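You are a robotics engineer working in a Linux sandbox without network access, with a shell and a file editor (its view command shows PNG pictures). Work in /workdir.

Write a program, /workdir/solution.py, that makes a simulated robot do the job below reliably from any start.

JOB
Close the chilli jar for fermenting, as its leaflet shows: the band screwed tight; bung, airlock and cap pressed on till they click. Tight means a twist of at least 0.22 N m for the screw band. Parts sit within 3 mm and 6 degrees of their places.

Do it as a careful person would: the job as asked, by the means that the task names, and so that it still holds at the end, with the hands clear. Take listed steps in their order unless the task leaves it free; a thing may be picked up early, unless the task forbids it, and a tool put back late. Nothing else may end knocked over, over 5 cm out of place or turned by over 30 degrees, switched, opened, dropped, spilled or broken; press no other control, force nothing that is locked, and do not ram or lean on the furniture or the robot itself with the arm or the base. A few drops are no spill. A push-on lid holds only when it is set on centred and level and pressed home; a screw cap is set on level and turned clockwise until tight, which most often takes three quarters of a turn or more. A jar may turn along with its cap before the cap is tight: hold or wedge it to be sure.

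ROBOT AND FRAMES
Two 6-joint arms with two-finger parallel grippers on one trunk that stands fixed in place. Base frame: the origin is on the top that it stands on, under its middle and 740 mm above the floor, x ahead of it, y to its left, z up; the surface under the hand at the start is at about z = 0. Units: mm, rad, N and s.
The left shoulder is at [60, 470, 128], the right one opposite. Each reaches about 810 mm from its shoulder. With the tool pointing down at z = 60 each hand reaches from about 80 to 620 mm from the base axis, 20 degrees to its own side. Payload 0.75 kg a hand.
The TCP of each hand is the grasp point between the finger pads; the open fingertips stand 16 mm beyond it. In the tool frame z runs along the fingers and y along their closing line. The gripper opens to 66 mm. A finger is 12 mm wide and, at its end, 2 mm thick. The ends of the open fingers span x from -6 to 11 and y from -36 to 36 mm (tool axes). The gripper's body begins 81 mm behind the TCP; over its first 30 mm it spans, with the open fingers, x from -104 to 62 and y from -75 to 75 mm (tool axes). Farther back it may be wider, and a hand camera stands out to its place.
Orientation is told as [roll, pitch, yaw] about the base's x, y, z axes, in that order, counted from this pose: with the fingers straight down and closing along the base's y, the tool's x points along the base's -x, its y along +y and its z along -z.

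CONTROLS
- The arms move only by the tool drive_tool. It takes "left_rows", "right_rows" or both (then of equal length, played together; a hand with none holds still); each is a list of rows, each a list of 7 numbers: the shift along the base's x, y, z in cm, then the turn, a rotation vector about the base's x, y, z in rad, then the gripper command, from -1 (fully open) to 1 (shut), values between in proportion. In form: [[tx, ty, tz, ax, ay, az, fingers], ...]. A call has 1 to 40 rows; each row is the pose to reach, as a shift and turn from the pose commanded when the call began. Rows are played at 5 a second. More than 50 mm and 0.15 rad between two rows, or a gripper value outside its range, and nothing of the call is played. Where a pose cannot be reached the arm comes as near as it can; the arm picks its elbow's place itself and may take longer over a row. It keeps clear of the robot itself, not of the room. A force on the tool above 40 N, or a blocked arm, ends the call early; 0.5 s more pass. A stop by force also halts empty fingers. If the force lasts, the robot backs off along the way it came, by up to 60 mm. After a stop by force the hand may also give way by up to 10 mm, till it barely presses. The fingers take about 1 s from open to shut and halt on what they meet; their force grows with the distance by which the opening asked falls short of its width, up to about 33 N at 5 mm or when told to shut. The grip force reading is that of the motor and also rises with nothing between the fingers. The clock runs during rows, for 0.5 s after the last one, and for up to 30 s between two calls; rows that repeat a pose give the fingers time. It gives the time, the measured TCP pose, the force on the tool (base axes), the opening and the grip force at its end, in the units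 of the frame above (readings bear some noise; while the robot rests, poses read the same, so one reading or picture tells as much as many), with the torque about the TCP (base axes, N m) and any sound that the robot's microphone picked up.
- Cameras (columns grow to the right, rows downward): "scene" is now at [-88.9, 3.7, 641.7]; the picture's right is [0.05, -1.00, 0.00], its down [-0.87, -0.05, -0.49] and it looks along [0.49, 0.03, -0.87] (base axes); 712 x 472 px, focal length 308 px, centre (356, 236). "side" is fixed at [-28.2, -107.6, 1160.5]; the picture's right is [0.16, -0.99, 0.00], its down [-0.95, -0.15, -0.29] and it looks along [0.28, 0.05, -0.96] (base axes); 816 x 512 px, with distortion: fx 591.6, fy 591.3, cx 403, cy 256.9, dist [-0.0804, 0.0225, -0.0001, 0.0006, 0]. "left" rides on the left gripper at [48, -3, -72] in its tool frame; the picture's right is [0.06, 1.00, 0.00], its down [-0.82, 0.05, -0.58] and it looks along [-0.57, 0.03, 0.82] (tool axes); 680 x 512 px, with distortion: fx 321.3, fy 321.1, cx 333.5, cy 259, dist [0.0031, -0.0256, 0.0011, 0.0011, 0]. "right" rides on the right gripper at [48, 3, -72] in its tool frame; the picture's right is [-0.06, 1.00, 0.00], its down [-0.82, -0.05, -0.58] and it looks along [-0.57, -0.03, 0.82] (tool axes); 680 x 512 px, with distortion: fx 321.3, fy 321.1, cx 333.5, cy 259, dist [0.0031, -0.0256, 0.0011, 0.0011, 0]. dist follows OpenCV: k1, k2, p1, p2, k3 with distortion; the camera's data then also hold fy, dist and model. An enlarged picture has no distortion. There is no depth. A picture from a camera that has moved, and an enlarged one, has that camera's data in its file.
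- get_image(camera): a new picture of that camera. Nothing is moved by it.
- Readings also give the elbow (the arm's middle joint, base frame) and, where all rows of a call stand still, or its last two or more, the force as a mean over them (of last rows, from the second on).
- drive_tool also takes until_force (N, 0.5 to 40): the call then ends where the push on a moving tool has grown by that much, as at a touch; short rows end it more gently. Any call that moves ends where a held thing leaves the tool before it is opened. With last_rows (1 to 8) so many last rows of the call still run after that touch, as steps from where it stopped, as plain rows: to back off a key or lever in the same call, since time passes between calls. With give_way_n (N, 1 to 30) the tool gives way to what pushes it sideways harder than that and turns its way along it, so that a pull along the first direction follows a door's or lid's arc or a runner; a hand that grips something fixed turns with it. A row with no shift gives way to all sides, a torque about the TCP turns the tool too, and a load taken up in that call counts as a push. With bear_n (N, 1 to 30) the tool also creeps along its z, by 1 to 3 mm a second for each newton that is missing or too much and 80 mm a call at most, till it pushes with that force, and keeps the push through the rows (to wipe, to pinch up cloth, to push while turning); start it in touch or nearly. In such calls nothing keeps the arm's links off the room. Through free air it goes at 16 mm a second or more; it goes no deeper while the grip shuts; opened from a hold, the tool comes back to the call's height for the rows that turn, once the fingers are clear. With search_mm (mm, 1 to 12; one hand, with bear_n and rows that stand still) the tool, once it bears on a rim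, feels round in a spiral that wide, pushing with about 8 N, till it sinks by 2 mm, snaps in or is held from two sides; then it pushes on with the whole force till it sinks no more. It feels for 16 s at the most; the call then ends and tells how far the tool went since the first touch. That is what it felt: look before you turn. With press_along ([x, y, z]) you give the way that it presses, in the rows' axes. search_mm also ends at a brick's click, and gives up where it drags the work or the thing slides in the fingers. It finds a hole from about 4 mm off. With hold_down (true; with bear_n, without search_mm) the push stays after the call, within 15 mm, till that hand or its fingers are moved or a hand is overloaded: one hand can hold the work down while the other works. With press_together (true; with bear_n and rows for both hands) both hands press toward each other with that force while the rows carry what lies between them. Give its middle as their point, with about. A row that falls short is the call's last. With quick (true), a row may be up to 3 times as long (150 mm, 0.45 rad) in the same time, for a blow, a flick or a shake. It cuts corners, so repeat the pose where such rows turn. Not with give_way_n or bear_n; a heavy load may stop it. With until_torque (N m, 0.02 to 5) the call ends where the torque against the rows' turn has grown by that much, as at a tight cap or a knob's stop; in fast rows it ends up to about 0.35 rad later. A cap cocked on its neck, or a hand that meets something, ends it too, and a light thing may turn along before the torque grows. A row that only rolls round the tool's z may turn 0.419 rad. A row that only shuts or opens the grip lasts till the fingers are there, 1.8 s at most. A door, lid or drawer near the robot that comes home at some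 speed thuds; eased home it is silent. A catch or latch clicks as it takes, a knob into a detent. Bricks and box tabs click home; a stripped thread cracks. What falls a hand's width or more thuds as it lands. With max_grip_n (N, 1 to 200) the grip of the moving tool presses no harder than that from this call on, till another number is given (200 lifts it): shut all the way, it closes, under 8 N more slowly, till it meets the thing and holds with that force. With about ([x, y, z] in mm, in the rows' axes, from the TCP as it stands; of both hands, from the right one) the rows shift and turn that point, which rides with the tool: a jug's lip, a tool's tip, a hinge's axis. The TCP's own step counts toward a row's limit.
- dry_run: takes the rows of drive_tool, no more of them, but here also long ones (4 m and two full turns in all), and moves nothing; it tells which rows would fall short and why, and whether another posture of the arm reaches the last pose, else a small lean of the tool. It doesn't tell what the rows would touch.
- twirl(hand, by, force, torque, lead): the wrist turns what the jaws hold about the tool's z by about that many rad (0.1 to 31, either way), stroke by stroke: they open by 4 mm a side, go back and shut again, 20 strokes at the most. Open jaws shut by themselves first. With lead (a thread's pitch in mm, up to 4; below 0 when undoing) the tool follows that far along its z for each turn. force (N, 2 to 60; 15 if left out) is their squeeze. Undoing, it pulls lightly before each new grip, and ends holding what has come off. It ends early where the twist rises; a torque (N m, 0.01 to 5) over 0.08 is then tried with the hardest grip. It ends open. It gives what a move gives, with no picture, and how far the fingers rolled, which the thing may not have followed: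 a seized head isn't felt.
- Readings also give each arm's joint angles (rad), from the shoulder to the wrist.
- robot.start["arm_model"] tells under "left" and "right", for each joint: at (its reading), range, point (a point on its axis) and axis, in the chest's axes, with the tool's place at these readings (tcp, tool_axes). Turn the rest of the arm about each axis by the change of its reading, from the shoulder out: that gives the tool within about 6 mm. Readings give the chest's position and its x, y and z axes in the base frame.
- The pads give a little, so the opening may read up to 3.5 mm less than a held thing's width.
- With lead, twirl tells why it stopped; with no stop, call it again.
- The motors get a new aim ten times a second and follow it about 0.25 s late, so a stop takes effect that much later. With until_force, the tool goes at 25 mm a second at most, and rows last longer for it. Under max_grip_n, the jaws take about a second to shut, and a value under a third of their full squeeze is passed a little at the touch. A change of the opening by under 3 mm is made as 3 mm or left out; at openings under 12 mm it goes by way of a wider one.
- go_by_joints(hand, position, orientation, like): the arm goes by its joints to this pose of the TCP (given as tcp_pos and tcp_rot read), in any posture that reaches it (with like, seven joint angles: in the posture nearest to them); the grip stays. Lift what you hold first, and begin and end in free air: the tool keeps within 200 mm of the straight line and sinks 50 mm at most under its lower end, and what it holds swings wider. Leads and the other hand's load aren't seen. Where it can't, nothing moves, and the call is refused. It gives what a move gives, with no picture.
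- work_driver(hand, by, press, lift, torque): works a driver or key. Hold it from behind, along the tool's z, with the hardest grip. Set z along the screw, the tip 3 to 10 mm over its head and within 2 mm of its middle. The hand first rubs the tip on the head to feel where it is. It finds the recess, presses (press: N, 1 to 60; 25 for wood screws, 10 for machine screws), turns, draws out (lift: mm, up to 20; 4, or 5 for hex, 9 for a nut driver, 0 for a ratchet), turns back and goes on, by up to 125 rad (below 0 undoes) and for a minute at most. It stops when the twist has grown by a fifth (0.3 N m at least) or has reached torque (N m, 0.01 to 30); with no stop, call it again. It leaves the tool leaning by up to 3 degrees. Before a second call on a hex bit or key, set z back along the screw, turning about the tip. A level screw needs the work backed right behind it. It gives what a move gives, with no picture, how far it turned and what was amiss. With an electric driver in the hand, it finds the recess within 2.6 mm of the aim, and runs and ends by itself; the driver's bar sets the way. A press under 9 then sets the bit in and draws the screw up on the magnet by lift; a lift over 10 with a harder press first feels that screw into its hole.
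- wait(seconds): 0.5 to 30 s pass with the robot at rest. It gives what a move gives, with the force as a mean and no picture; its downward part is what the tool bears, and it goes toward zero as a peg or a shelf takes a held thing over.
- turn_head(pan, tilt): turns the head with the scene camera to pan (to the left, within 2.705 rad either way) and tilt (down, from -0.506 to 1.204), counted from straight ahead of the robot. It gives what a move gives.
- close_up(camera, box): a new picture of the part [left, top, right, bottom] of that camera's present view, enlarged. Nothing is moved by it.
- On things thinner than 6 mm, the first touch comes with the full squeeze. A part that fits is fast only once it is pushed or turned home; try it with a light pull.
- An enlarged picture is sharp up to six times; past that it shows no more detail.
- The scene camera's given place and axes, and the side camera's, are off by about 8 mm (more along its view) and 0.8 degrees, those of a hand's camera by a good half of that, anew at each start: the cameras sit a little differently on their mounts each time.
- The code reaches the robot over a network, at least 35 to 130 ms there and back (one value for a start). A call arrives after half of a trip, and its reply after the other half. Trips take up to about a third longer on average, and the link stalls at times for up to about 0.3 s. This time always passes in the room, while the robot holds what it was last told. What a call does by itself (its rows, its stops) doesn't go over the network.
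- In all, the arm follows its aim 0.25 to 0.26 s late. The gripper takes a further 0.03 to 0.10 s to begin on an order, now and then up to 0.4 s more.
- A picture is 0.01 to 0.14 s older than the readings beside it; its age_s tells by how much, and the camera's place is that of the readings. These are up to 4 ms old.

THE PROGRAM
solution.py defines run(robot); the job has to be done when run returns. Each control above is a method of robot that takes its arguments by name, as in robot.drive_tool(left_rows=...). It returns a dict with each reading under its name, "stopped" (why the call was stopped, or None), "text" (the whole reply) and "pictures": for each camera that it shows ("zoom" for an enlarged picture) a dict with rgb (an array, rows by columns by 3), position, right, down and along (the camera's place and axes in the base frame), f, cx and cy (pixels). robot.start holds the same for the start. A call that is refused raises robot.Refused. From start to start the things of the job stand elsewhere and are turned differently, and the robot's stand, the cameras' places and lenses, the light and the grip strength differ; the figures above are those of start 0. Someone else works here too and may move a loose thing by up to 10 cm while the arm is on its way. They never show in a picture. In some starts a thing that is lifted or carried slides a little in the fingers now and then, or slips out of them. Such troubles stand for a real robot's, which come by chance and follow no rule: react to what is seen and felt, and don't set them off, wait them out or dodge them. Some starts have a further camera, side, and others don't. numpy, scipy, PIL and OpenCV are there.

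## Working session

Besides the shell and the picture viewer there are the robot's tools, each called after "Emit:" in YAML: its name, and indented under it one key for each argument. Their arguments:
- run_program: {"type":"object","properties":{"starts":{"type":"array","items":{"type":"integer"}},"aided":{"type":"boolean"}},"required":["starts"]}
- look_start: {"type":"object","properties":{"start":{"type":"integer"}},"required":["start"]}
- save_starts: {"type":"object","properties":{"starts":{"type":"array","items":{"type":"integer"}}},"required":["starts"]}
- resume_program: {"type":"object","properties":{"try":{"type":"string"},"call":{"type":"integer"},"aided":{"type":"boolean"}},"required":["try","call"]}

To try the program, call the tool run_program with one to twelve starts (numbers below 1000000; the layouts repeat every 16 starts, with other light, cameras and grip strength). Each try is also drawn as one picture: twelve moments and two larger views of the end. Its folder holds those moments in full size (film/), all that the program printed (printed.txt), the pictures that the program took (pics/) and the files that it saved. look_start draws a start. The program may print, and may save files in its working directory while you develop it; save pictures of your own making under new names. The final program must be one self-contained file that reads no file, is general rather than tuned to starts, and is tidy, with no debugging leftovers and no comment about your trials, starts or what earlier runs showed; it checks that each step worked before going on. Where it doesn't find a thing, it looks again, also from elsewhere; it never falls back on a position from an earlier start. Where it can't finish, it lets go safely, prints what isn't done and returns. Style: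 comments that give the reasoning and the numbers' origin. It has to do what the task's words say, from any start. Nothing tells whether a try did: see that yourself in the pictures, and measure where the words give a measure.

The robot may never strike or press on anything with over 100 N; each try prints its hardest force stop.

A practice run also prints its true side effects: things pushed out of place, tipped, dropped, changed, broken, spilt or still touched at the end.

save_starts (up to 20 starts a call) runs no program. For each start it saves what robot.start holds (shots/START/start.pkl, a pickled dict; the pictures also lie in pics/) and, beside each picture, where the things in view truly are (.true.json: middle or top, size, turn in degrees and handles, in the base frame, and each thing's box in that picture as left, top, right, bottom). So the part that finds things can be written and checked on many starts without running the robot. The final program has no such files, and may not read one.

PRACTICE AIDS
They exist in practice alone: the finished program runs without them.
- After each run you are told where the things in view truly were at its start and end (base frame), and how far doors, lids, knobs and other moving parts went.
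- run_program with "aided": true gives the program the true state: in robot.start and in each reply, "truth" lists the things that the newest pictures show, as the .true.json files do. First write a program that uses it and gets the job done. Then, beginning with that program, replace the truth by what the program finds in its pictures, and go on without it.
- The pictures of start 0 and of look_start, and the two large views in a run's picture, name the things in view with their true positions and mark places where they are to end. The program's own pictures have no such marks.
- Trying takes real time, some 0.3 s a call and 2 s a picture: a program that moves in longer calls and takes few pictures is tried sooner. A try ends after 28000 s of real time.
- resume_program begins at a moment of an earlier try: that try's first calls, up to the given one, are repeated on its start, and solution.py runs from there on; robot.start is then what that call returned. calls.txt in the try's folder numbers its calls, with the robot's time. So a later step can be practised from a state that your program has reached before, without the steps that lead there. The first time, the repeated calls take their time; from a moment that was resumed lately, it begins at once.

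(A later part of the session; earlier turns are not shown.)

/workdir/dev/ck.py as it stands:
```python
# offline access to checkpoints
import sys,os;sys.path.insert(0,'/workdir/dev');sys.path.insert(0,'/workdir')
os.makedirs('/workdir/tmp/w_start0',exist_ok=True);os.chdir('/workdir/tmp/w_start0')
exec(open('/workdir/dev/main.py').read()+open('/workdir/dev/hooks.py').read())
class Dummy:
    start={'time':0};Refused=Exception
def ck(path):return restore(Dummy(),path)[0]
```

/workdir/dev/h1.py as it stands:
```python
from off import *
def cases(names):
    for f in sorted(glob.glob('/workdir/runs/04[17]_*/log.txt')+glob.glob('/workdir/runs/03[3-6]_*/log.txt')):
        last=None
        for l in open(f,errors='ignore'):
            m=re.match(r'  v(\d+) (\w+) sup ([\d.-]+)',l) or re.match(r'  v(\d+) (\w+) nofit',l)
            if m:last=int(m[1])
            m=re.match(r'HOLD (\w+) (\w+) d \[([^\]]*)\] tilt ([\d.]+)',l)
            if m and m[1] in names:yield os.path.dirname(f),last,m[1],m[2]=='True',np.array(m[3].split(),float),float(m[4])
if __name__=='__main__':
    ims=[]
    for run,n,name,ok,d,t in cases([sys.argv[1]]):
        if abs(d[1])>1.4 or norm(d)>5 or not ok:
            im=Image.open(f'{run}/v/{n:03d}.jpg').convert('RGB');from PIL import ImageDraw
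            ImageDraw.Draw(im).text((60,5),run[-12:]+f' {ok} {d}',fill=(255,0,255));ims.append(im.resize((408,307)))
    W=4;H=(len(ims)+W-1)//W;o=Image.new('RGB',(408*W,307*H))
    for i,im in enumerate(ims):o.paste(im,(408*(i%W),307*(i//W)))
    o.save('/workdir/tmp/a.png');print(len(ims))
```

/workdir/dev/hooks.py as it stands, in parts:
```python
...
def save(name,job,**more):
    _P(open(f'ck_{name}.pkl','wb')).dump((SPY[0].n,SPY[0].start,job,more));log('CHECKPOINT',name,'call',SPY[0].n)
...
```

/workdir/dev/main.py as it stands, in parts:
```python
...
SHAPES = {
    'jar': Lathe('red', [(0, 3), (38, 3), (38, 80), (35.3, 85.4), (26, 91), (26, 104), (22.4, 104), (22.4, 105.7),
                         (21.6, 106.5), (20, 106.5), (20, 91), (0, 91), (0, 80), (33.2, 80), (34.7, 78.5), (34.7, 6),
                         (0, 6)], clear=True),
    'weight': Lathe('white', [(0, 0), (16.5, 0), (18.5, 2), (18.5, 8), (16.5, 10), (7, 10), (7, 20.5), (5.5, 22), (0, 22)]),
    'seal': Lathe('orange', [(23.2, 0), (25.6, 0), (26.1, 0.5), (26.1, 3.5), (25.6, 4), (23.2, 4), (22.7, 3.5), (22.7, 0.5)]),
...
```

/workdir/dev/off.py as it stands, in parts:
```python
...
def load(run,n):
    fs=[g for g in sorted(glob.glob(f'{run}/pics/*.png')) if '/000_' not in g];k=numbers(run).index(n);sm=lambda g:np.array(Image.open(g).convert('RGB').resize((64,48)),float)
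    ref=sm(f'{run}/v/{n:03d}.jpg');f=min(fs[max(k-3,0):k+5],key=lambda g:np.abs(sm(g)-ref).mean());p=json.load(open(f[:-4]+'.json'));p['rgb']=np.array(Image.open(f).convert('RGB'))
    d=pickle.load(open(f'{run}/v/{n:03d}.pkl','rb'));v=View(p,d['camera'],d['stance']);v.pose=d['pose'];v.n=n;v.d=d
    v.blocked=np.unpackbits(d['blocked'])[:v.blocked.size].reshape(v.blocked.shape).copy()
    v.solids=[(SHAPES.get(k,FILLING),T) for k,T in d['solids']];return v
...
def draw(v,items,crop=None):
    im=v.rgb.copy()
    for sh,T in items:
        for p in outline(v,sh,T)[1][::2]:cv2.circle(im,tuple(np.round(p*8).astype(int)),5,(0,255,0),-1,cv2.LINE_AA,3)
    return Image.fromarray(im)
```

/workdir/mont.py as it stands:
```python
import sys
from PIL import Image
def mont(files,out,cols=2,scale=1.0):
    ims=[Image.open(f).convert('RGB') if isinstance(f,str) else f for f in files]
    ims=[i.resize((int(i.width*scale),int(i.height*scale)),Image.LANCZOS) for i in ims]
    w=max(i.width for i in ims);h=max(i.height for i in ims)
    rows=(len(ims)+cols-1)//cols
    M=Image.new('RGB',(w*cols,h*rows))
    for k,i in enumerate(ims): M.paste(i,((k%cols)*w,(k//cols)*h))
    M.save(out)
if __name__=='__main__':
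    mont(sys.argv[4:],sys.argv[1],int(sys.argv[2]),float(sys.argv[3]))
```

View /workdir/tmp/a.png

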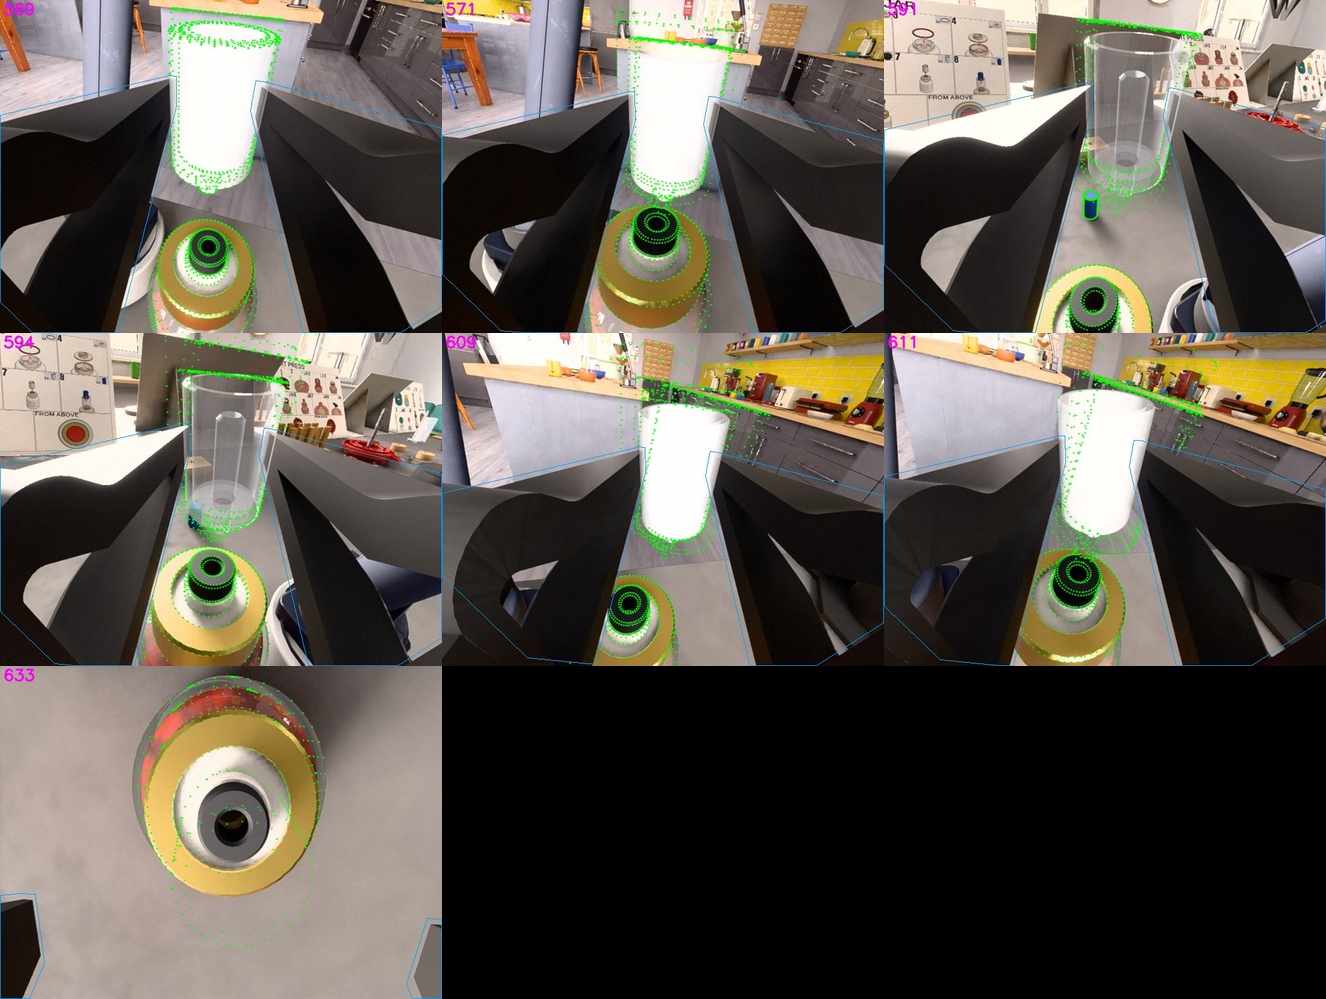

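```bash
cd /workdir && for d in runs/0{47,50,53}_*; do echo -n "$(basename $d): "; awk '/^STEP/{n=$2} n=="airlock" && /^HOLD|TROUBLE|^LOWER|^PICK/{ if($1=="HOLD"){sub(/HOLD airlock/,"H");sub(/ w .*/,"")} if($1=="PICK"){$0="P"$7} if($1=="TROUBLE"){$0="!!"}; printf "%s | ",$0}' $d/log.txt | sed -E 's/ +/ /g; s/True d //g; s/LOWER/L/g; s/tilt/t/g' | cut -c1-200; echo; done; grep -a "^  v569\|^  v571" runs/053_start117/log.txt
```

```text
047_start100: 
047_start101: P90 | L [-0.4 0.3 -0.1] | H [1.6 0.2 0.3] t 0.2 | H [-0.1 0. 0.1] t 0.0 | L [ 0.4 -0. 0.7] | L [ 0.4 -0.3 0.4] | 

047_start103: P60 | L [ 0.8 -1.5 0.3] | H [ 0.5 -0.1 1.1] t 0.7 | H [-0. 0. 0.] t 0.0 | L [-0.1 0.1 -0.2] | L [-0. -0.1 2.6] | 

047_start104: P70 | L [ 0. -0.1 -0.1] | H [ 0.3 0.1 -1.3] t 0.4 | H [0. 0. 0.1] t 0.0 | L [-0.5 0.6 14.6] | L [0.5 0.5 4.3] | L [0.3 0.2 4.9] | L [ 0.5 -0. 1.4] | 

047_start92: P70 | L [ 0.3 0.8 -0.3] | H [-0.4 0.5 0.8] t 0.6 | H [ 0.2 0.2 -0.2] t 0.0 | L [ 0.5 -0.8 1.4] | L [0.6 0.4 2.1] | 

047_start93: P60 | L [ 0.4 -0.4 -0.5] | H [-0.1 -0. -1.2] t 0.1 | H [ 0. -0. -0.] t 0.0 | L [0.2 0.5 0.8] | L [1.1 0.1 2.5] | 

047_start94: P100 | L [ 0.5 -1.2 0.1] | H [ 3.1 -1.2 -3. ] t 2.5 | H [ 0.2 -5.7 -11.7] t 3.6 | L [ 0.2 -0. 1. ] | !! | P50 | L [ 0.9 0.9 -0.7] | H [ 0.9 0.3 -1.1] t 0.3 | H [ 0. -0. 0.1] t 0.1 | L [ 0.1 -0.4 1.5] 

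047_start95: P50 | L [1.3 0.8 0.5] | H [1.4 0.9 0.7] t 0.3 | H [ 0. -0. 0.1] t 0.1 | L [ 0.2 -0.9 1.1] | L [0.4 0.3 2.2] | 

047_start96: P60 | L [ 0.7 0.8 -0.4] | H [-1.6 0.2 -0.6] t 0.4 | H [-0. 0. -0.] t 0.0 | L [-0.1 -0.7 0.7] | L [ 0.9 -0.4 2.4] | 

047_start97: P60 | L [-0.6 -0.3 0.5] | H [-0.6 -0. 0.2] t 0.2 | H [ 0. -0. 0.] t 0.0 | L [ 0. -0.3 0.7] | L [-0.2 -0.9 1.7] | 

047_start98: P50 | L [0.9 1.5 0.3] | H [ 1. -0.2 -1.4] t 0.1 | H [ 0. -0. 0.1] t 0.1 | L [ 0.2 -0.5 0.6] | L [0.7 0.2 1.5] | 

047_start99: P70 | L [-1.2 -1.3 0.3] | H [-1.6 -0.4 0.6] t 0.2 | H [-0. -0. -0.] t 0.0 | L [ 0.4 0.1 15.4] | L [-0.5 0.4 5.5] | L [ 0.5 -2.8 0.3] | L [0.1 0.6 2.1] | 

050_start100: P90 | L [-0.7 -0.6 -2.1] | H [-0.9 -0. -2.4] t 0.4 | H [ 0.1 -0.2 -0.2] t 0.2 | L [0.1 0.3 0.8] | L [-0.3 -0.1 1.7] | 

050_start105: P90 | L [-0.7 -0.5 0. ] | H [-1.2 -0.1 -0.9] t 1.1 | H [ 0. -0. -0.1] t 0.1 | L [-0.2 -0.6 0.9] | L [0.2 0.3 1.6] | 

050_start106: P100 | L [ 1. 0.8 -1. ] | H [-1.1 -0.5 -1. ] t 0.3 | H [ 0. -0. -0.] t 0.0 | L [0.8 0. 0.7] | L [ 0.1 -0.5 1.7] | 

050_start107: P70 | L [-0.4 0.1 0.4] | H [-0.2 -0.1 0.2] t 0.2 | H [ 0. -0. -0.] t 0.0 | L [-0. 0.8 12.9] | L [-0.2 0.4 0.5] | L [-0.3 -0.2 2.1] | 

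050_start108: P100 | L [-0.2 -1.8 0.9] | H [-0.7 0.6 5. ] t 4.3 | H [0.1 0.1 0.1] t 0.3 | L [-0.6 -0.8 0.3] | L [-0.1 0.4 1.9] | 

050_start109: P60 | L [-0.8 0.7 0.1] | H [ 0.7 -0.1 -0.7] t 0.1 | H [ 0. -0. 0.] t 0.0 | L [-0. 0.3 13.8] | L [ 0.5 -0.6 1.9] | L [-0.3 -0.5 3.1] | 

050_start110: 
050_start111: 
050_start112: 
050_start113: P60 | L [ 0.4 -0.4 0.4] | H [1.9 0. 0.2] t 0.3 | H [-0. -0. 0.] t 0.0 | L [ 0.8 1.3 12.5] | L [-0.1 2. 0.3] | L [-0.2 0.6 2.6] | 

050_start114: P40 | L [ 0.3 0.9 -1.9] | H [ 0.1 -0.6 -1.4] t 0.5 | H [-0.1 -0.2 0.1] t 0.2 | L [ 0.2 -0.8 1.5] | L [-0.1 0.3 1.8] | 

050_start115: P70 | L [-0.7 0.2 0.5] | H [ 1.8 -0.2 -0.4] t 0.4 | H [ 0.1 0. -0. ] t 0.1 | L [ 0.9 1. 13.3] | L [0.6 0.4 0.9] | L [ 0.9 -0.9 2.2] | 

053_start116: P90 | L [0.3 0. 0.2] | H [ 0.1 -0.1 0.5] t 0.3 | H [ 0. -0.1 -0.1] t 0.1 | L [ 0.4 0. 13. ] | L [ 0.3 -0.3 1.6] | L [-0.4 -0.1 1.7] | 

053_start117: P90 | L [-0.6 0.8 -2.4] | H [ 5. -1.2 -7.2] t 6.5 | H [-2.4 -0.7 -1.8] t 2.1 | L [ 0. -0.2 17.3] | L [ 0.3 0. 17.1] | L [ 0.3 -0.3 17.2] | !! | H [ 1.7 -0.4 -0.5] t 1.6 | H [ 5.2 -1.8 -2.9] t 4.8 | !!

053_start118: P100 | L [ 0.4 -0.2 -0.1] | H [-0.4 -0.7 0.3] t 0.3 | H [-0.1 -0. 0.1] t 0.0 | L [ 0.9 0.8 13.6] | L [1.1 0.7 1.2] | L [0.6 0.6 2. ] | 

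053_start119: P60 | L [-0.8 1.6 -0.5] | H [ 0.5 1. -1.4] t 1.0 | H [ 0. 0. -0.] t 0.0 | L [-0.1 -0.2 0.5] | L [0.6 0.9 1.6] | 

053_start120: P70 | L [-0.7 -0.2 0.6] | H [2. 0.1 0.5] t 0.5 | H [ 0.1 -0. -0. ] t 0.0 | L [0.8 0.1 0.5] | L [ 0.3 -0.1 1.5] | 

053_start121: P100 | L [-2.1 1.1 -0.6] | H [-0.4 -0.3 -1. ] t 0.7 | H [-0. 0. -0.1] t 0.3 | L [-0.6 -0.8 0.4] | L [-0.5 0. 1.8] | 

053_start122: P100 | L [-0.3 -0.4 0.5] | H [-1.4 0.3 0.8] t 0.2 | H [-0. 0. 0.] t 0.1 | L [0.4 0.1 0.4] | L [-1.3 -1.1 1.8] | 

053_start123: P70 | L [0.1 0.9 0.4] | H [1.9 0.1 0. ] t 0.3 | H [ 0. -0. -0.] t 0.0 | L [ 0.7 -0.1 0.4] | L [ 0.2 -0.2 1.8] | 

053_start124: P100 | L [0.3 1.5 0.3] | H [-2.1 0.5 0.6] t 0.1 | H [ 0.1 0.2 -0. ] t 0.3 | L [-0.2 -0.8 0.6] | L [ 0.6 -0.1 0.8] | 

053_start125: P60 | L [ 1.8 -0.9 -1.1] | H [-1.5 0.1 -0.2] t 0.1 | H [-0. -0. -0.] t 0.0 | L [ 0.5 0.7 12.9] | L [0.3 0.6 0.4] | L [-0. -0.3 2.5] | 

053_start126: P100 | L [-0.3 0.5 0.8] | H [1.2 0.1 1.7] t 0.3 | H [0.1 0.1 0. ] t 0.3 | L [0.7 0.3 1.8] | L [ 0.4 -0.3 1.4] | 

053_start127: !! | !! | !! | !! | !! | !! | !! | !! | !! | !! | !! | !! | 

  v569 airlock sup 0.39 sh 0.90 at [ 36.9 100.1 180. ] ax [ 0.3  0.1 57.3] d [1.7 0.7 0.4]
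  v569 airlock sup 0.57 sh 0.90 at [ 42.3 100.1 184.9] ax [-6.6  0.  56.9] d [-0.2 -0.4  0.3]
  v569 airlock sup 0.53 sh 0.90 at [ 39.7  99.3 184.6] ax [-6.7  0.1 56.9] d [ 0.  -0.1  0.9]
  v569 airlock sup 0.39 sh 0.90 at [ 37.1 100.1 180.1] ax [ 0.2  0.1 57.3] d [-1.3 -0.  -0.1]
  v569 airlock sup 0.39 sh 0.90 at [ 36.9 100.1 180. ] ax [ 0.3  0.1 57.3] d [1.6 0.6 0.6]
  v569 airlock sup 0.20 sh 0.91 at [ 32.5  99.4 179.5] ax [ 0.3 -0.1 57.3] d [ 0.9  0.1 -0.2]
  v569 airlock sup 0.21 sh 0.95 at [ 27.6  99.2 178.7] ax [ 0.2  0.4 57.3] d [-0.7  0.  -0.4]
  v569 airlock sup 0.22 sh 0.95 at [ 25.8  98.5 178.6] ax [ 1.5  1.1 57.3] d [ 0.8  0.1 -0.2]
  v569 jar sup 0.55 sh 0.84 at [ 34.2 101.5  -0.6] ax [ 0.1  0.7 57.3] d [-0.6 -1.8 -0.3]
  v569 jar like 0.79
  v571 airlock sup 0.48 sh 0.90 at [ 37.  104.3 144.9] ax [-1.8 -0.5 57.3] d [ 1.2  0.2 -2.3]
  v571 airlock sup 0.37 sh 0.81 at [ 43.3 103.9 151. ] ax [ 1.4  0.2 57.3] d [-0.3 -0.5 -0.8]
  v571 airlock sup 0.40 sh 0.84 at [ 41.5 104.2 149.4] ax [ 1.5 -0.9 57.3] d [ 0.   0.  -0.1]
  v571 airlock sup 0.38 sh 0.90 at [ 40.5 106.9 145.1] ax [-2.   0.2 57.3] d [-0.4  0.2  1.8]
  v571 airlock sup 0.48 sh 0.89 at [ 37.2 104.2 144.9] ax [-1.9 -0.3 57.3] d [-0.4  0.3  0.8]
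  v571 airlock sup 0.44 sh 0.91 at [ 32.9 104.2 144.8] ax [-1.9  0.3 57.3] d [-1.2  0.1  0.6]
  v571 airlock sup 0.35 sh 0.90 at [ 30.7 103.1 144.7] ax [-2.3  0.7 57.2] d [-0.   0.3  0.2]
  v571 airlock sup 0.39 sh 0.95 at [ 28.4 104.  144.7] ax [-1.9  0.2 57.3] d [1.2 0.6 0. ]
  v571 jar sup 0.51 sh 0.75 at [ 34.1 100.9  -1.1] ax [ 0.1  0.8 57.3] d [-0.8 -1.8 -0.8]
  v571 jar like 0.69
```

```bash
cd /workdir && cat src/b_shapes.py; cat dev/mv.py; ls dev
```

```text
# ---------------------------------------------------------------- the shapes

class Lathe:
    """A solid of revolution about its z, from its section: (radius, height) corners, outer wall rising."""

    def __init__(self, colour, section, clear=False):
        self.colour, self.section, self.clear, self.members = colour, np.array(section, float), clear, [self]
        self.radius, self.height = self.section.max(0)
        self.middle = Z * self.height / 2
        self.span = np.hypot(2 * self.radius, self.height)
        # The section at 0.1 mm a cell, pared by one cell so that an edge does not hide itself.
        solid = np.zeros((int(self.height * 10) + 22, int(self.radius * 10) + 12), np.uint8)
        cv2.fillPoly(solid, [np.round((self.section + [0, 1]) * 10).astype(np.int32)], 1)
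        self.solid = cv2.erode(solid, np.ones((3, 3), np.uint8))
        self.gap = self.span / 45
        rings = [(r, z, a) for r, z in self.section if r > 0
                 for a in np.linspace(0, 2 * np.pi, max(8, int(2 * np.pi * r / self.gap)), endpoint=False)]
        r, z, a = np.array(rings).T
        self.rings = np.stack([r * np.cos(a), r * np.sin(a), z], 1), np.stack([-np.sin(a), np.cos(a), 0 * a], 1)
        # Points spread through the solid: from any side they show in the part's own colour.
        z, r = np.nonzero(cv2.erode(solid, np.ones((19, 19), np.uint8), borderValue=1))
        rng = np.random.default_rng(0)
        some, a = rng.choice(len(r), 150, p=(r + 1) / (r + 1).sum()), rng.uniform(0, 2 * np.pi, 150)
        self.inside = np.stack([r[some] * np.cos(a), r[some] * np.sin(a), z[some] - 10], 1) / 10

    def depth(self, slope):
        """How far the solid reaches below its origin while its axis is this far from upright."""
        return max(0, *self.section @ [np.sin(slope), -np.cos(slope)])

    def resting(self, axis, spot):
        """The pose with this axis in which it touches the spot's level, with its middle above the spot."""
        origin = (spot - axis * self.height / 2) * [1, 1, 0] + Z * (spot[2] + self.depth(angle(axis, Z)))
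        return laid(axis, origin)

    def hides(self, points, eye):
        """Which of these points lie behind the solid, as seen from the eye (all in its own frame)."""
        hidden = np.zeros(len(points), bool)
        if self.clear:
            return hidden
        way = unit(eye - points)
        nearest = ((self.middle - points) * way).sum(1)
        near = norm(points + np.maximum(nearest, 0)[:, None] * way - self.middle, axis=1) < self.span / 2
        steps = np.r_[np.arange(0.3, 3, 0.3), np.arange(3, self.span, 0.8)]
        steps = np.maximum(nearest[near] - self.span / 2, 0)[:, None] + steps
        path = points[near, None] + steps[..., None] * way[near, None]
        r = np.clip(np.hypot(path[..., 0], path[..., 1]) * 10 + 0.5, 0, self.solid.shape[1] - 1).astype(int)
        z = np.clip(path[..., 2] * 10 + 10.5, 0, self.solid.shape[0] - 1).astype(int)
        hidden[near] = self.solid[z, r].any(1)
        return hidden

    def patches(self, eye):
        """Colours by which it is known, each with points that show in that colour."""
        return [(self.colour, self.inside)]

    def edges(self, eye):
        """Points and tangents on the rings at the section's corners and on the walls' silhouettes."""
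        points, tangents = [self.rings[0]], [self.rings[1]]
        for (r, z), (dr, dz) in zip(self.section, np.roll(self.section, -1, 0) - self.section):
            if r > 0 and (abs(dz) if self.clear else dz) > 1.5:
                grazing = (r + dr * (eye[2] - z) / dz) / (np.hypot(eye[0], eye[1]) + 1e-9)
                for side in (-1, 1) if abs(grazing) < 1 else ():
                    a = np.arctan2(eye[1], eye[0]) + side * np.arccos(grazing)
                    out = np.array([np.cos(a), np.sin(a), 0])
                    n = max(1, int(np.hypot(dr, dz) / self.gap))
                    points.append(r * out + z * Z + np.outer((np.arange(n) + 0.5) / n, dr * out + dz * Z))
                    tangents.append(np.tile(unit(dr * out + dz * Z), (n, 1)))
        points, tangents = np.vstack(points), np.vstack(tangents)
        seen = ~self.hides(points, eye)
        return points[seen], tangents[seen]


TIP = np.array([2.6, 0, 16])  # the middle between the fingertips, in the tool frame


def finger_section(width, back):
    """Corners of the +y finger, back mm behind its tip: inner -x, inner +x, outer +x, outer -x.

    The fingers are wedges; their slopes are measured in the hand cameras' pictures.
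    """
    flare = min(back, 66)
    inner, outer = width / 2 - 0.1 + 0.098 * flare, width / 2 + 0.5 + 0.31 * flare
    return np.array([[-2.6 - 0.36 * flare, inner, 16 - back], [7.8 + 0.31 * flare, inner, 16 - back],
                     [7.8 + 0.24 * flare, outer, 16 - back], [-2.6 - 0.3 * flare, outer, 16 - back]])


class Fingers:
    """The edges of both fingers that the hand's own camera sees, in the tool frame."""

    middle, members = TIP, []

    def __init__(self, width):
        self.width = width

    def edges(self, eye):
        tip, root = finger_section(self.width, 0), finger_section(self.width, 36)
        points, tangents = [], []
        for a, b, n in ((tip[0], root[0], 60), (tip[1], root[1], 40), (tip[2], root[2], 50), (tip[0], tip[1], 24)):
            for mirror in ([1, 1, 1], [1, -1, 1]):
                points.append((a + np.outer((np.arange(n) + 0.5) / n, b - a)) * mirror)
                tangents.append(np.tile(unit(b - a) * mirror, (n, 1)))
        return np.vstack(points), np.vstack(tangents)

    def cover(self, view, tool):
        """Mark the fingers, and 1 mm around them, as blocked in the view."""
        rim = [[-1, -0.5, 1], [1, -0.5, 1], [1, 1.5, 1], [-1, 1.5, 1]]
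        corners = np.vstack([finger_section(self.width, back) + rim for back in (0, 66)])
        for mirror in ([1, 1, 1], [1, -1, 1]):
            pixels = np.clip(view.project(apply(tool, corners * mirror)), -2e4, 2e4)
            cv2.fillConvexPoly(view.blocked, cv2.convexHull(pixels.astype(np.int32)), 1)


# The parts' sections, measured in enlarged pictures from several sides. Each stands as it is fitted.
SHAPES = {
    'jar': Lathe('red', [(0, 3), (38, 3), (38, 80), (35.3, 85.4), (26, 91), (26, 104), (22.4, 104), (22.4, 105.7),
                         (21.6, 106.5), (20, 106.5), (20, 91), (0, 91), (0, 80), (33.2, 80), (34.7, 78.5), (34.7, 6),
                         (0, 6)], clear=True),
    'weight': Lathe('white', [(0, 0), (16.5, 0), (18.5, 2), (18.5, 8), (16.5, 10), (7, 10), (7, 20.5), (5.5, 22), (0, 22)]),
    'seal': Lathe('orange', [(23.2, 0), (25.6, 0), (26.1, 0.5), (26.1, 3.5), (25.6, 4), (23.2, 4), (22.7, 3.5), (22.7, 0.5)]),
    'insert': Lathe('white', [(8, 0), (18.5, 0), (19.5, 1), (19.5, 5), (26, 5), (26, 8), (13, 8), (13, 16.2), (12.2, 17),
                              (8.8, 17), (8, 16.2)]),
    'band': Lathe('yellow', [(27.6, 0), (29.7, 0), (29.7, 18.7), (28.5, 20), (19.85, 20), (19.85, 17), (27.6, 17)]),
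    'bung': Lathe('black', [(4.8, 0), (6.7, 0), (7.7, 1), (7.7, 8), (11.5, 8), (11.5, 17), (10.5, 18), (6, 18), (4.8, 16.8)]),
    'airlock': Lathe('white', [(0, 0), (3, 0), (4.5, 1.5), (4.5, 16), (15, 16), (16, 17), (16, 65.6), (15.6, 66), (13, 66),
                               (13, 20), (0, 20)]),
    'float': Lathe('blue', [(8, 0), (10, 0), (10, 35), (9, 36), (0, 36), (0, 33), (8, 33)]),
    'cap': Lathe('red', [(16.3, 0), (19.5, 0), (19.5, 11.8), (18.3, 13), (0, 13), (0, 10), (16.3, 10)]),
}
FILLING = Lathe('red', [(0, 6), (34, 6), (34, 78), (0, 78)])  # the part of the jar that cannot be seen through


class Stack(Lathe):
    """The jar with the parts that are on it, as (shape, height) layers. They hide it, so all are fitted as one."""

    def __init__(self, layers):
        super().__init__(FILLING.colour, SHAPES['jar'].section, clear=True)
        self.layers = [(SHAPES['jar'], 0), *layers]
        self.members = [FILLING, *(shape for shape, _ in self.layers)]
        self.top = max(height + shape.height for shape, height in self.layers)

    def uncovered(self, points, eye, owner):
        """Which of these points of one layer no other layer hides."""
        return ~np.any([shape.hides(points - Z * height, eye - Z * height)
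                        for shape, height in [(FILLING, 0), *self.layers] if shape is not owner], 0)

    def patches(self, eye):
        """From the side the filling shows; from above the band hides it."""
        layers = [(FILLING, 0), *(layer for layer in self.layers if layer[0] is SHAPES['band'])]
        return [(shape.colour, (shape.inside + Z * height)[self.uncovered(shape.inside + Z * height, eye, shape)])
                for shape, height in layers]

    def edges(self, eye):
        seen = []
        for shape, height in self.layers:
            points, tangents = shape.edges(eye - Z * height)
            shown = self.uncovered(points + Z * height, eye, shape)
            seen.append((points[shown] + Z * height, tangents[shown]))
        return tuple(map(np.vstack, zip(*seen)))


import sys,glob
sys.path.insert(0,'/workdir');from mont import mont
run=glob.glob(f'/workdir/runs/{sys.argv[1]}*')[0];cols=int(sys.argv[2]);sc=float(sys.argv[3])
fs=[f'{run}/v/{int(n):03d}.jpg' for n in sys.argv[4:]] or sorted(glob.glob(run+'/v/*.jpg'))
mont(fs,'/workdir/tmp/a.png',cols,sc)
__pycache__
a1.py
a2.py
a3.py
a4.py
a5.py
a6.py
c0.py
c1.py
c2.py
c3.py
c4.py
c5.py
c6.py
c7.py
cal.py
ck.py
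d1.py
d10.py
d11.py
d2.py
d3.py
d4.py
d5.py
d6.py
d7.py
d8.py
d9.py
dl.py
f1.py
fake.py
g1.py
g2.py
geo.py
h1.py
h2.py
h3.py
h4.py
h5.py
h6.py
h7.py
hooks.py
k1.py
k2.py
kin.py
lg.sh
lib.py
main.py
mv.py
off.py
old_job.txt
p1.py
p2.py
r1.py
r2.py
r3.py
r4.py
s1.py
shapes.py
sum.sh
t1.py
tr.sh
vis.py
x1.py
x10.py
x11.py
x2.py
x3.py
x4.py
x5.py
x6.py
x7.py
xb.py
xd.py
xp.py
```

```bash
cd /workdir && cat dev/off.py; sed -n 1,60p dev/h7.py; ls runs/053_start117/pics | head -5; ls runs/053_start117/pics | wc -l
```

```text
import sys;sys.path.insert(0,'/workdir/dev');sys.path.insert(0,'/workdir')
from main import *
import main,glob,json,pickle,re,time,os
from PIL import Image
from mont import mont
np.set_printoptions(precision=2,suppress=True,linewidth=220)
LONG={'jar':'chilli jar','weight':'stoneware weight','seal':'rubber seal','insert':'lid insert','band':'screw band','bung':'rubber bung','airlock':'airlock','float':'airlock float','cap':'airlock cap'}
def truth(s):return {x['name']:x for x in json.load(open(f'/workdir/shots/{s%16}/pics/000_scene.true.json'))['things']}
def load(run,n):
    fs=[g for g in sorted(glob.glob(f'{run}/pics/*.png')) if '/000_' not in g];k=numbers(run).index(n);sm=lambda g:np.array(Image.open(g).convert('RGB').resize((64,48)),float)
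    ref=sm(f'{run}/v/{n:03d}.jpg');f=min(fs[max(k-3,0):k+5],key=lambda g:np.abs(sm(g)-ref).mean());p=json.load(open(f[:-4]+'.json'));p['rgb']=np.array(Image.open(f).convert('RGB'))
    d=pickle.load(open(f'{run}/v/{n:03d}.pkl','rb'));v=View(p,d['camera'],d['stance']);v.pose=d['pose'];v.n=n;v.d=d
    v.blocked=np.unpackbits(d['blocked'])[:v.blocked.size].reshape(v.blocked.shape).copy()
    v.solids=[(SHAPES.get(k,FILLING),T) for k,T in d['solids']];return v
def numbers(run):return [int(os.path.basename(f)[:3]) for f in sorted(glob.glob(run+'/v/*.pkl')) if '/000.' not in f]
def draw(v,items,crop=None):
    im=v.rgb.copy()
    for sh,T in items:
        for p in outline(v,sh,T)[1][::2]:cv2.circle(im,tuple(np.round(p*8).astype(int)),5,(0,255,0),-1,cv2.LINE_AA,3)
    return Image.fromarray(im)
from h3 import *
from functools import partial
def pen(view,shape,tool,hold,k=.01,sig=(2,.8,2,.04,.08)):
    held=tool@hold;pivot = apply(tool, TIP[None] - Z * 3)[0]
    def best_fit(guesses, reach):
        fits=[fit(view, shape, slide2(view, shape, guess, r, tool[:3,1])[1] if r else guess, sig) for guess,r in zip(guesses,reach)]
        return max(fits,key=lambda f:f.support-k*norm((f.pose-held)[:3,3]) if f.share else -9)
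    found = best_fit([held]+[shifted(held, unit(pivot - view.eye) * depth) for depth in range(-9, 10, 3)], [0]+[8]*7)
    if found.support < 0.4:
        swung = max((best_fit([turned(held, tool[:3, 1] * turn, pivot)], [15]) for turn in (0, -0.25, 0.25, -0.5, 0.5, -0.8, 0.8)), key=lambda other: other.support)
        found = swung if swung.support > found.support + 0.15 else found
    return found
V={'old':old,'p.01':pen,'p.015':partial(pen,k=.015),'p.02':partial(pen,k=.02)}
C=pickle.load(open('/workdir/tmp/held_%s.pkl'%sys.argv[1],'rb'));C=[c for c in C if c['name']==sys.argv[2]]
RR={n:series(C,f) for n,f in V.items()}
for n,R in RR.items():
    d=np.array([(R[k][1]-c['hold'])[:3,3] for k,c in enumerate(C) if k and C[k-1]['c']==c['c'] and C[k-1]['run']==c['run']])
    print(n,'mean',d.mean(0),'sd',d.std(0),'max',np.abs(d).max(0),'unseen',sum(r[0]<=.25 for r in R))
R=RR['p.01'];rng=np.random.default_rng(1);E={k:[] for k in V};E0={k:[] for k in V}
for k,c in enumerate(C):
    nxt=k+1<len(C) and C[k+1]['c']==c['c'] and C[k+1]['run']==c['run']
    if not nxt or R[k+1][0]<.3:continue
    ref=R[k+1][1];v=mk(c)
    for rep in range(3):
        a=rng.uniform(0,6.3);h=shifted(turned(ref,Y*rng.normal()*.04,TIP),rng.uniform(3,8)*np.r_[np.cos(a),0,np.sin(a)]) if rep else c['hold']
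        for name,fn in V.items():
            f=fn(v,SHAPES[c['name']],c['tool'],h)
            (E if rep else E0)[name].append(norm((inv(c['tool'])@f.pose-ref)[:3,3]) if f.support>.25 else -1)
for name in V:
    for lab,e in (('asis',E0[name]),('slip',E[name])):
        e=np.array(e);print(name,lab,len(e),'unseen',(e<0).sum(),'>1.5',(e>1.5).sum(),'>3',(e>3).sum(),'med %.2f'%np.median(e),end=' | ')
    print()
000_left.json
000_left.png
000_right.json
000_right.png
000_scene.json
288
```

```bash
cd /workdir && cat dev/h3.py; cat > dev/i1.py <<'EOF'
from off import *
run='/workdir/runs/053_start117'
ims=[]
for n,ks in ((569,(0,1)),(571,(0,)),(591,(0,))):
    v=load(run,n);fs=[f for k,f in v.d['fits'] if k=='airlock']
    ims.append(Image.fromarray(v.rgb))
    for k in ks:ims.append(draw(v,[(SHAPES['airlock'],fs[k][0])]))
for i,im in enumerate(ims):im.crop((170,0,500,400)).resize((495,600)).save(f'/workdir/tmp/i{i}.png')
mont([f'/workdir/tmp/i{i}.png' for i in range(len(ims))],'/workdir/tmp/a.png',4,0.8)
EOF
cd dev && python3 i1.py
```

```text
from off import *
def mk(c):
    p=dict(f=c['f'],cx=c['centre'][0]+.5,cy=c['centre'][1]+.5,rgb=c['rgb'],right=c['pose'][:3,0],down=c['pose'][:3,1],along=c['pose'][:3,2],position=c['pose'][:3,3])
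    v=View(p,'left',None);v.blocked=np.unpackbits(c['blocked'])[:v.blocked.size].reshape(v.blocked.shape).copy()
    v.solids=[(SHAPES.get(k,FILLING),T) for k,T in c['solids']];return v
def slide2(view,shape,T,reach,barred):
    _, pixels, normals = outline(view, shape, T)
    if len(pixels) < 20:return -1.0, T
    scale = view.scale(T[:3, 3]);n = int(reach * scale) + 1
    field = np.pad(view.field(max(1.5, round(scale / 2))), ((0, 0), (n, n), (n, n)))
    every = len(pixels) // 150 + 1
    steps=np.arange(-n,n+1)/scale;a,b=barred@view.pose[:3,:2]
    match = np.where(np.abs(a*steps+b*steps[:,None])<1.5,0,-np.inf)
    for (x, y), (a, b) in zip(np.round(pixels[::every]).astype(int), normals[::every].astype(np.float32)):
        window = field[:, y:y + 2 * n + 1, x:x + 2 * n + 1]
        match = match + window[0] * (a * a - b * b) + window[1] * (2 * a * b)
    y, x = np.unravel_index(match.argmax(), match.shape)
    middle = apply(T, shape.middle[None])[0]
    there = view.eye + view.ray(view.project(middle) + [x - n, y - n]) * view.f / view.scale(middle)
    return match.max() / len(pixels[::every]), shifted(T, there - middle)
def old(view,shape,tool,hold):
    def best_fit(guesses, reach):
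        T = max((slide(view, shape, guess, reach) for guess in guesses), key=lambda each: each[0])[1]
        return fit(view, shape, T, [2] * 3 + [0.08] * 2)
    held=tool@hold;pivot = apply(tool, TIP[None] - Z * 3)[0]
    found = best_fit([shifted(held, unit(pivot - view.eye) * depth) for depth in range(-9, 10, 3)], 8)
    if found.support < 0.4:
        swung = max((best_fit([turned(held, tool[:3, 1] * turn, pivot)], 15) for turn in (0, -0.25, 0.25, -0.5, 0.5, -0.8, 0.8)), key=lambda other: other.support)
        found = swung if swung.support > found.support + 0.15 else found
    return found
def new(view,shape,tool,hold,sig=(2,.8,2,.04,.08),margin=.05):
    def best_fit(guesses, reach):
        T = max((slide2(view, shape, guess, reach, tool[:3,1]) for guess in guesses), key=lambda each: each[0])[1]
        return fit(view, shape, T, sig)
    held=tool@hold;pivot = apply(tool, TIP[None] - Z * 3)[0]
    found=fit(view,shape,held,sig)
    slid = best_fit([shifted(held, unit(pivot - view.eye) * depth) for depth in range(-9, 10, 3)], 8)
    if slid.support>found.support+margin:found=slid
    if found.support < 0.4:
        swung = max((best_fit([turned(held, tool[:3, 1] * turn, pivot)], 15) for turn in (0, -0.25, 0.25, -0.5, 0.5, -0.8, 0.8)), key=lambda other: other.support)
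        found = swung if swung.support > found.support + 0.15 else found
    return found
def series(C,fn):
    res=[];key=None
    for c in C:
        v=c.get('v') or mk(c)
        if (c['run'],c['c'])!=key:hold=c['hold'];key=(c['run'],c['c'])
        f=fn(v,SHAPES[c['name']],c['tool'],hold)
        if f.support>.25:hold=inv(c['tool'])@f.pose
        res.append((f.support,hold))
    return res
if __name__=='__main__':
    C=pickle.load(open('/workdir/tmp/held_%s.pkl'%sys.argv[1],'rb'))
    A,B=series(C,old),series(C,new);ims=[]
    for k,(c,a,b) in enumerate(zip(C,A,B)):
        d=(a[1]-b[1])[:3,3]
        second=k and C[k-1]['c']==c['c'] and C[k-1]['run']==c['run']
        ja,jb=[(R[k][1]-R[k-1][1])[:3,3] if second else (R[k][1]-c['hold'])[:3,3] for R in (A,B)]
        if norm(d)>1.2 or second and max(norm(ja),norm(jb))>1.5 or (a[0]>.25)!=(b[0]>.25):
            print(len(ims),c['run'],c['n'],c['name'],'2nd' if second else '1st','old %.2f'%a[0],ja.round(1),'new %.2f'%b[0],jb.round(1))
            v=mk(c);im=v.rgb.copy()
            for R,col in ((a,(255,0,0)),(b,(0,255,0))):
                for p in outline(v,SHAPES[c['name']],c['tool']@R[1])[1][::2]:cv2.circle(im,tuple(np.round(p*8).astype(int)),9,col,-1,cv2.LINE_AA,3)
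            cv2.putText(im,str(len(ims)),(175,30),0,1,(255,0,255),2);ims.append(Image.fromarray(im[:400,170:510]))
    mont(ims[:20],5,'/workdir/tmp/a.png') if 0 else None
    W=5;H=(len(ims[:20])+W-1)//W;o=Image.new('RGB',(340*W,400*H))
    for i,im in enumerate(ims[:20]):o.paste(im,(340*(i%W),400*(i//W)))
    o.save('/workdir/tmp/a.png')
```

View /workdir/tmp/a.png

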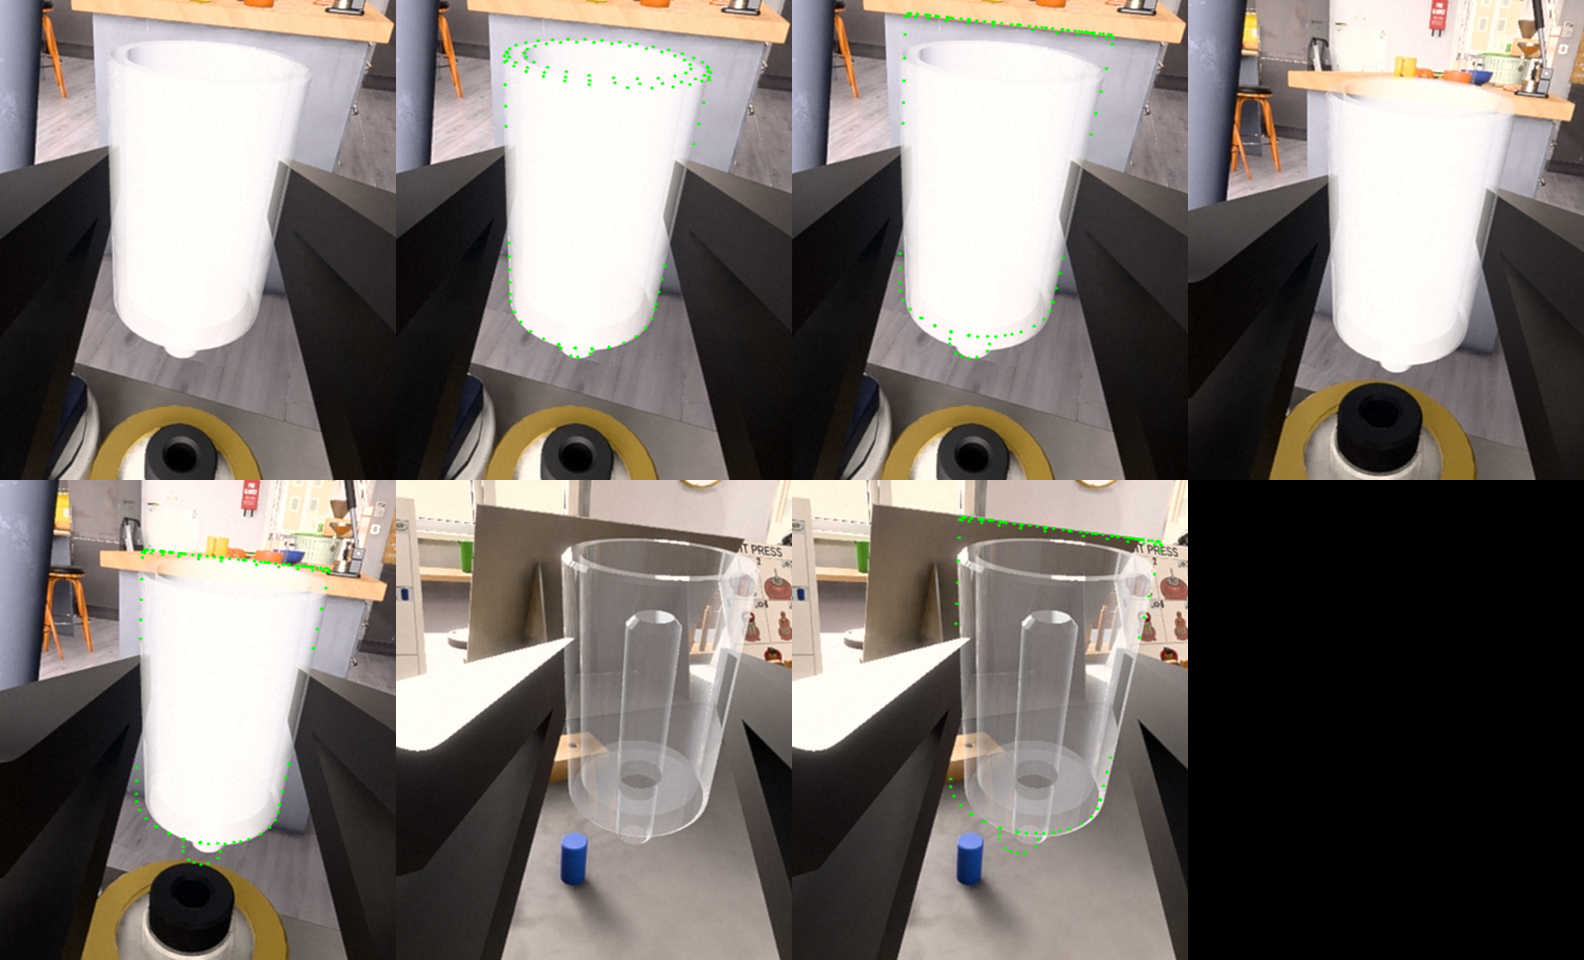

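```bash
cd /workdir && grep -l "held_" dev/*.py; ls -la tmp/held_*; cat dev/h2.py
```

```text
dev/h2.py
dev/h3.py
dev/h4.py
dev/h5.py
dev/h6.py
dev/h7.py
-rw-r--r-- 1 agent agent  93950513 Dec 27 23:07 tmp/held_airlock.pkl
-rw-r--r-- 1 agent agent 264371374 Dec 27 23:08 tmp/held_bung.pkl
# cache the held views with the hold expected at the start of each step
import sys;sys.path.insert(0,'/workdir/dev')
from ck import *
import h1,off,glob
out=[]
for run,n,name,ok,d,t in h1.cases(sys.argv[1:]):
    cks=sorted(int(f[-7:-4]) for f in glob.glob(run+'/ck_*.pkl'));c=max(k for k in cks if k<n)
    try:job=ck(f'{os.path.basename(run)}/ck_{c:03d}.pkl')
    except Exception as e:print(run,n,e);continue
    arm=next((a for a in job.arms if a.held),None)
    if not arm:continue
    v=off.load(run,n);tool=v.pose@inv(inv(job.survey.tool(arm.side,v.stance))@job.survey.camera(arm.side,v.stance))
    out.append(dict(run=os.path.basename(run),n=n,c=c,name=name,hold=arm.hold,tool=tool,rgb=v.rgb,f=v.f,centre=v.centre,pose=v.pose,blocked=np.packbits(v.blocked),solids=v.d['solids'],ok=ok))
pickle.dump(out,open('/workdir/tmp/held_%s.pkl'%sys.argv[1],'wb'));print(len(out))
```

```bash
cd /workdir && cat dev/h1.py dev/ck.py; free -g | head -2; df -h /workdir | tail -1
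```

```text
from off import *
def cases(names):
    for f in sorted(glob.glob('/workdir/runs/04[17]_*/log.txt')+glob.glob('/workdir/runs/03[3-6]_*/log.txt')):
        last=None
        for l in open(f,errors='ignore'):
            m=re.match(r'  v(\d+) (\w+) sup ([\d.-]+)',l) or re.match(r'  v(\d+) (\w+) nofit',l)
            if m:last=int(m[1])
            m=re.match(r'HOLD (\w+) (\w+) d \[([^\]]*)\] tilt ([\d.]+)',l)
            if m and m[1] in names:yield os.path.dirname(f),last,m[1],m[2]=='True',np.array(m[3].split(),float),float(m[4])
if __name__=='__main__':
    ims=[]
    for run,n,name,ok,d,t in cases([sys.argv[1]]):
        if abs(d[1])>1.4 or norm(d)>5 or not ok:
            im=Image.open(f'{run}/v/{n:03d}.jpg').convert('RGB');from PIL import ImageDraw
            ImageDraw.Draw(im).text((60,5),run[-12:]+f' {ok} {d}',fill=(255,0,255));ims.append(im.resize((408,307)))
    W=4;H=(len(ims)+W-1)//W;o=Image.new('RGB',(408*W,307*H))
    for i,im in enumerate(ims):o.paste(im,(408*(i%W),307*(i//W)))
    o.save('/workdir/tmp/a.png');print(len(ims))
# offline access to checkpoints
import sys,os;sys.path.insert(0,'/workdir/dev');sys.path.insert(0,'/workdir')
os.makedirs('/workdir/tmp/w_start0',exist_ok=True);os.chdir('/workdir/tmp/w_start0')
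exec(open('/workdir/dev/main.py').read()+open('/workdir/dev/hooks.py').read())
class Dummy:
    start={'time':0};Refused=Exception
def ck(path):return restore(Dummy(),path)[0]
               total        used        free      shared  buff/cache   available
Mem:               3           0           2           0           0           3
/dev/vda        252G   22G   60G  27% /
```

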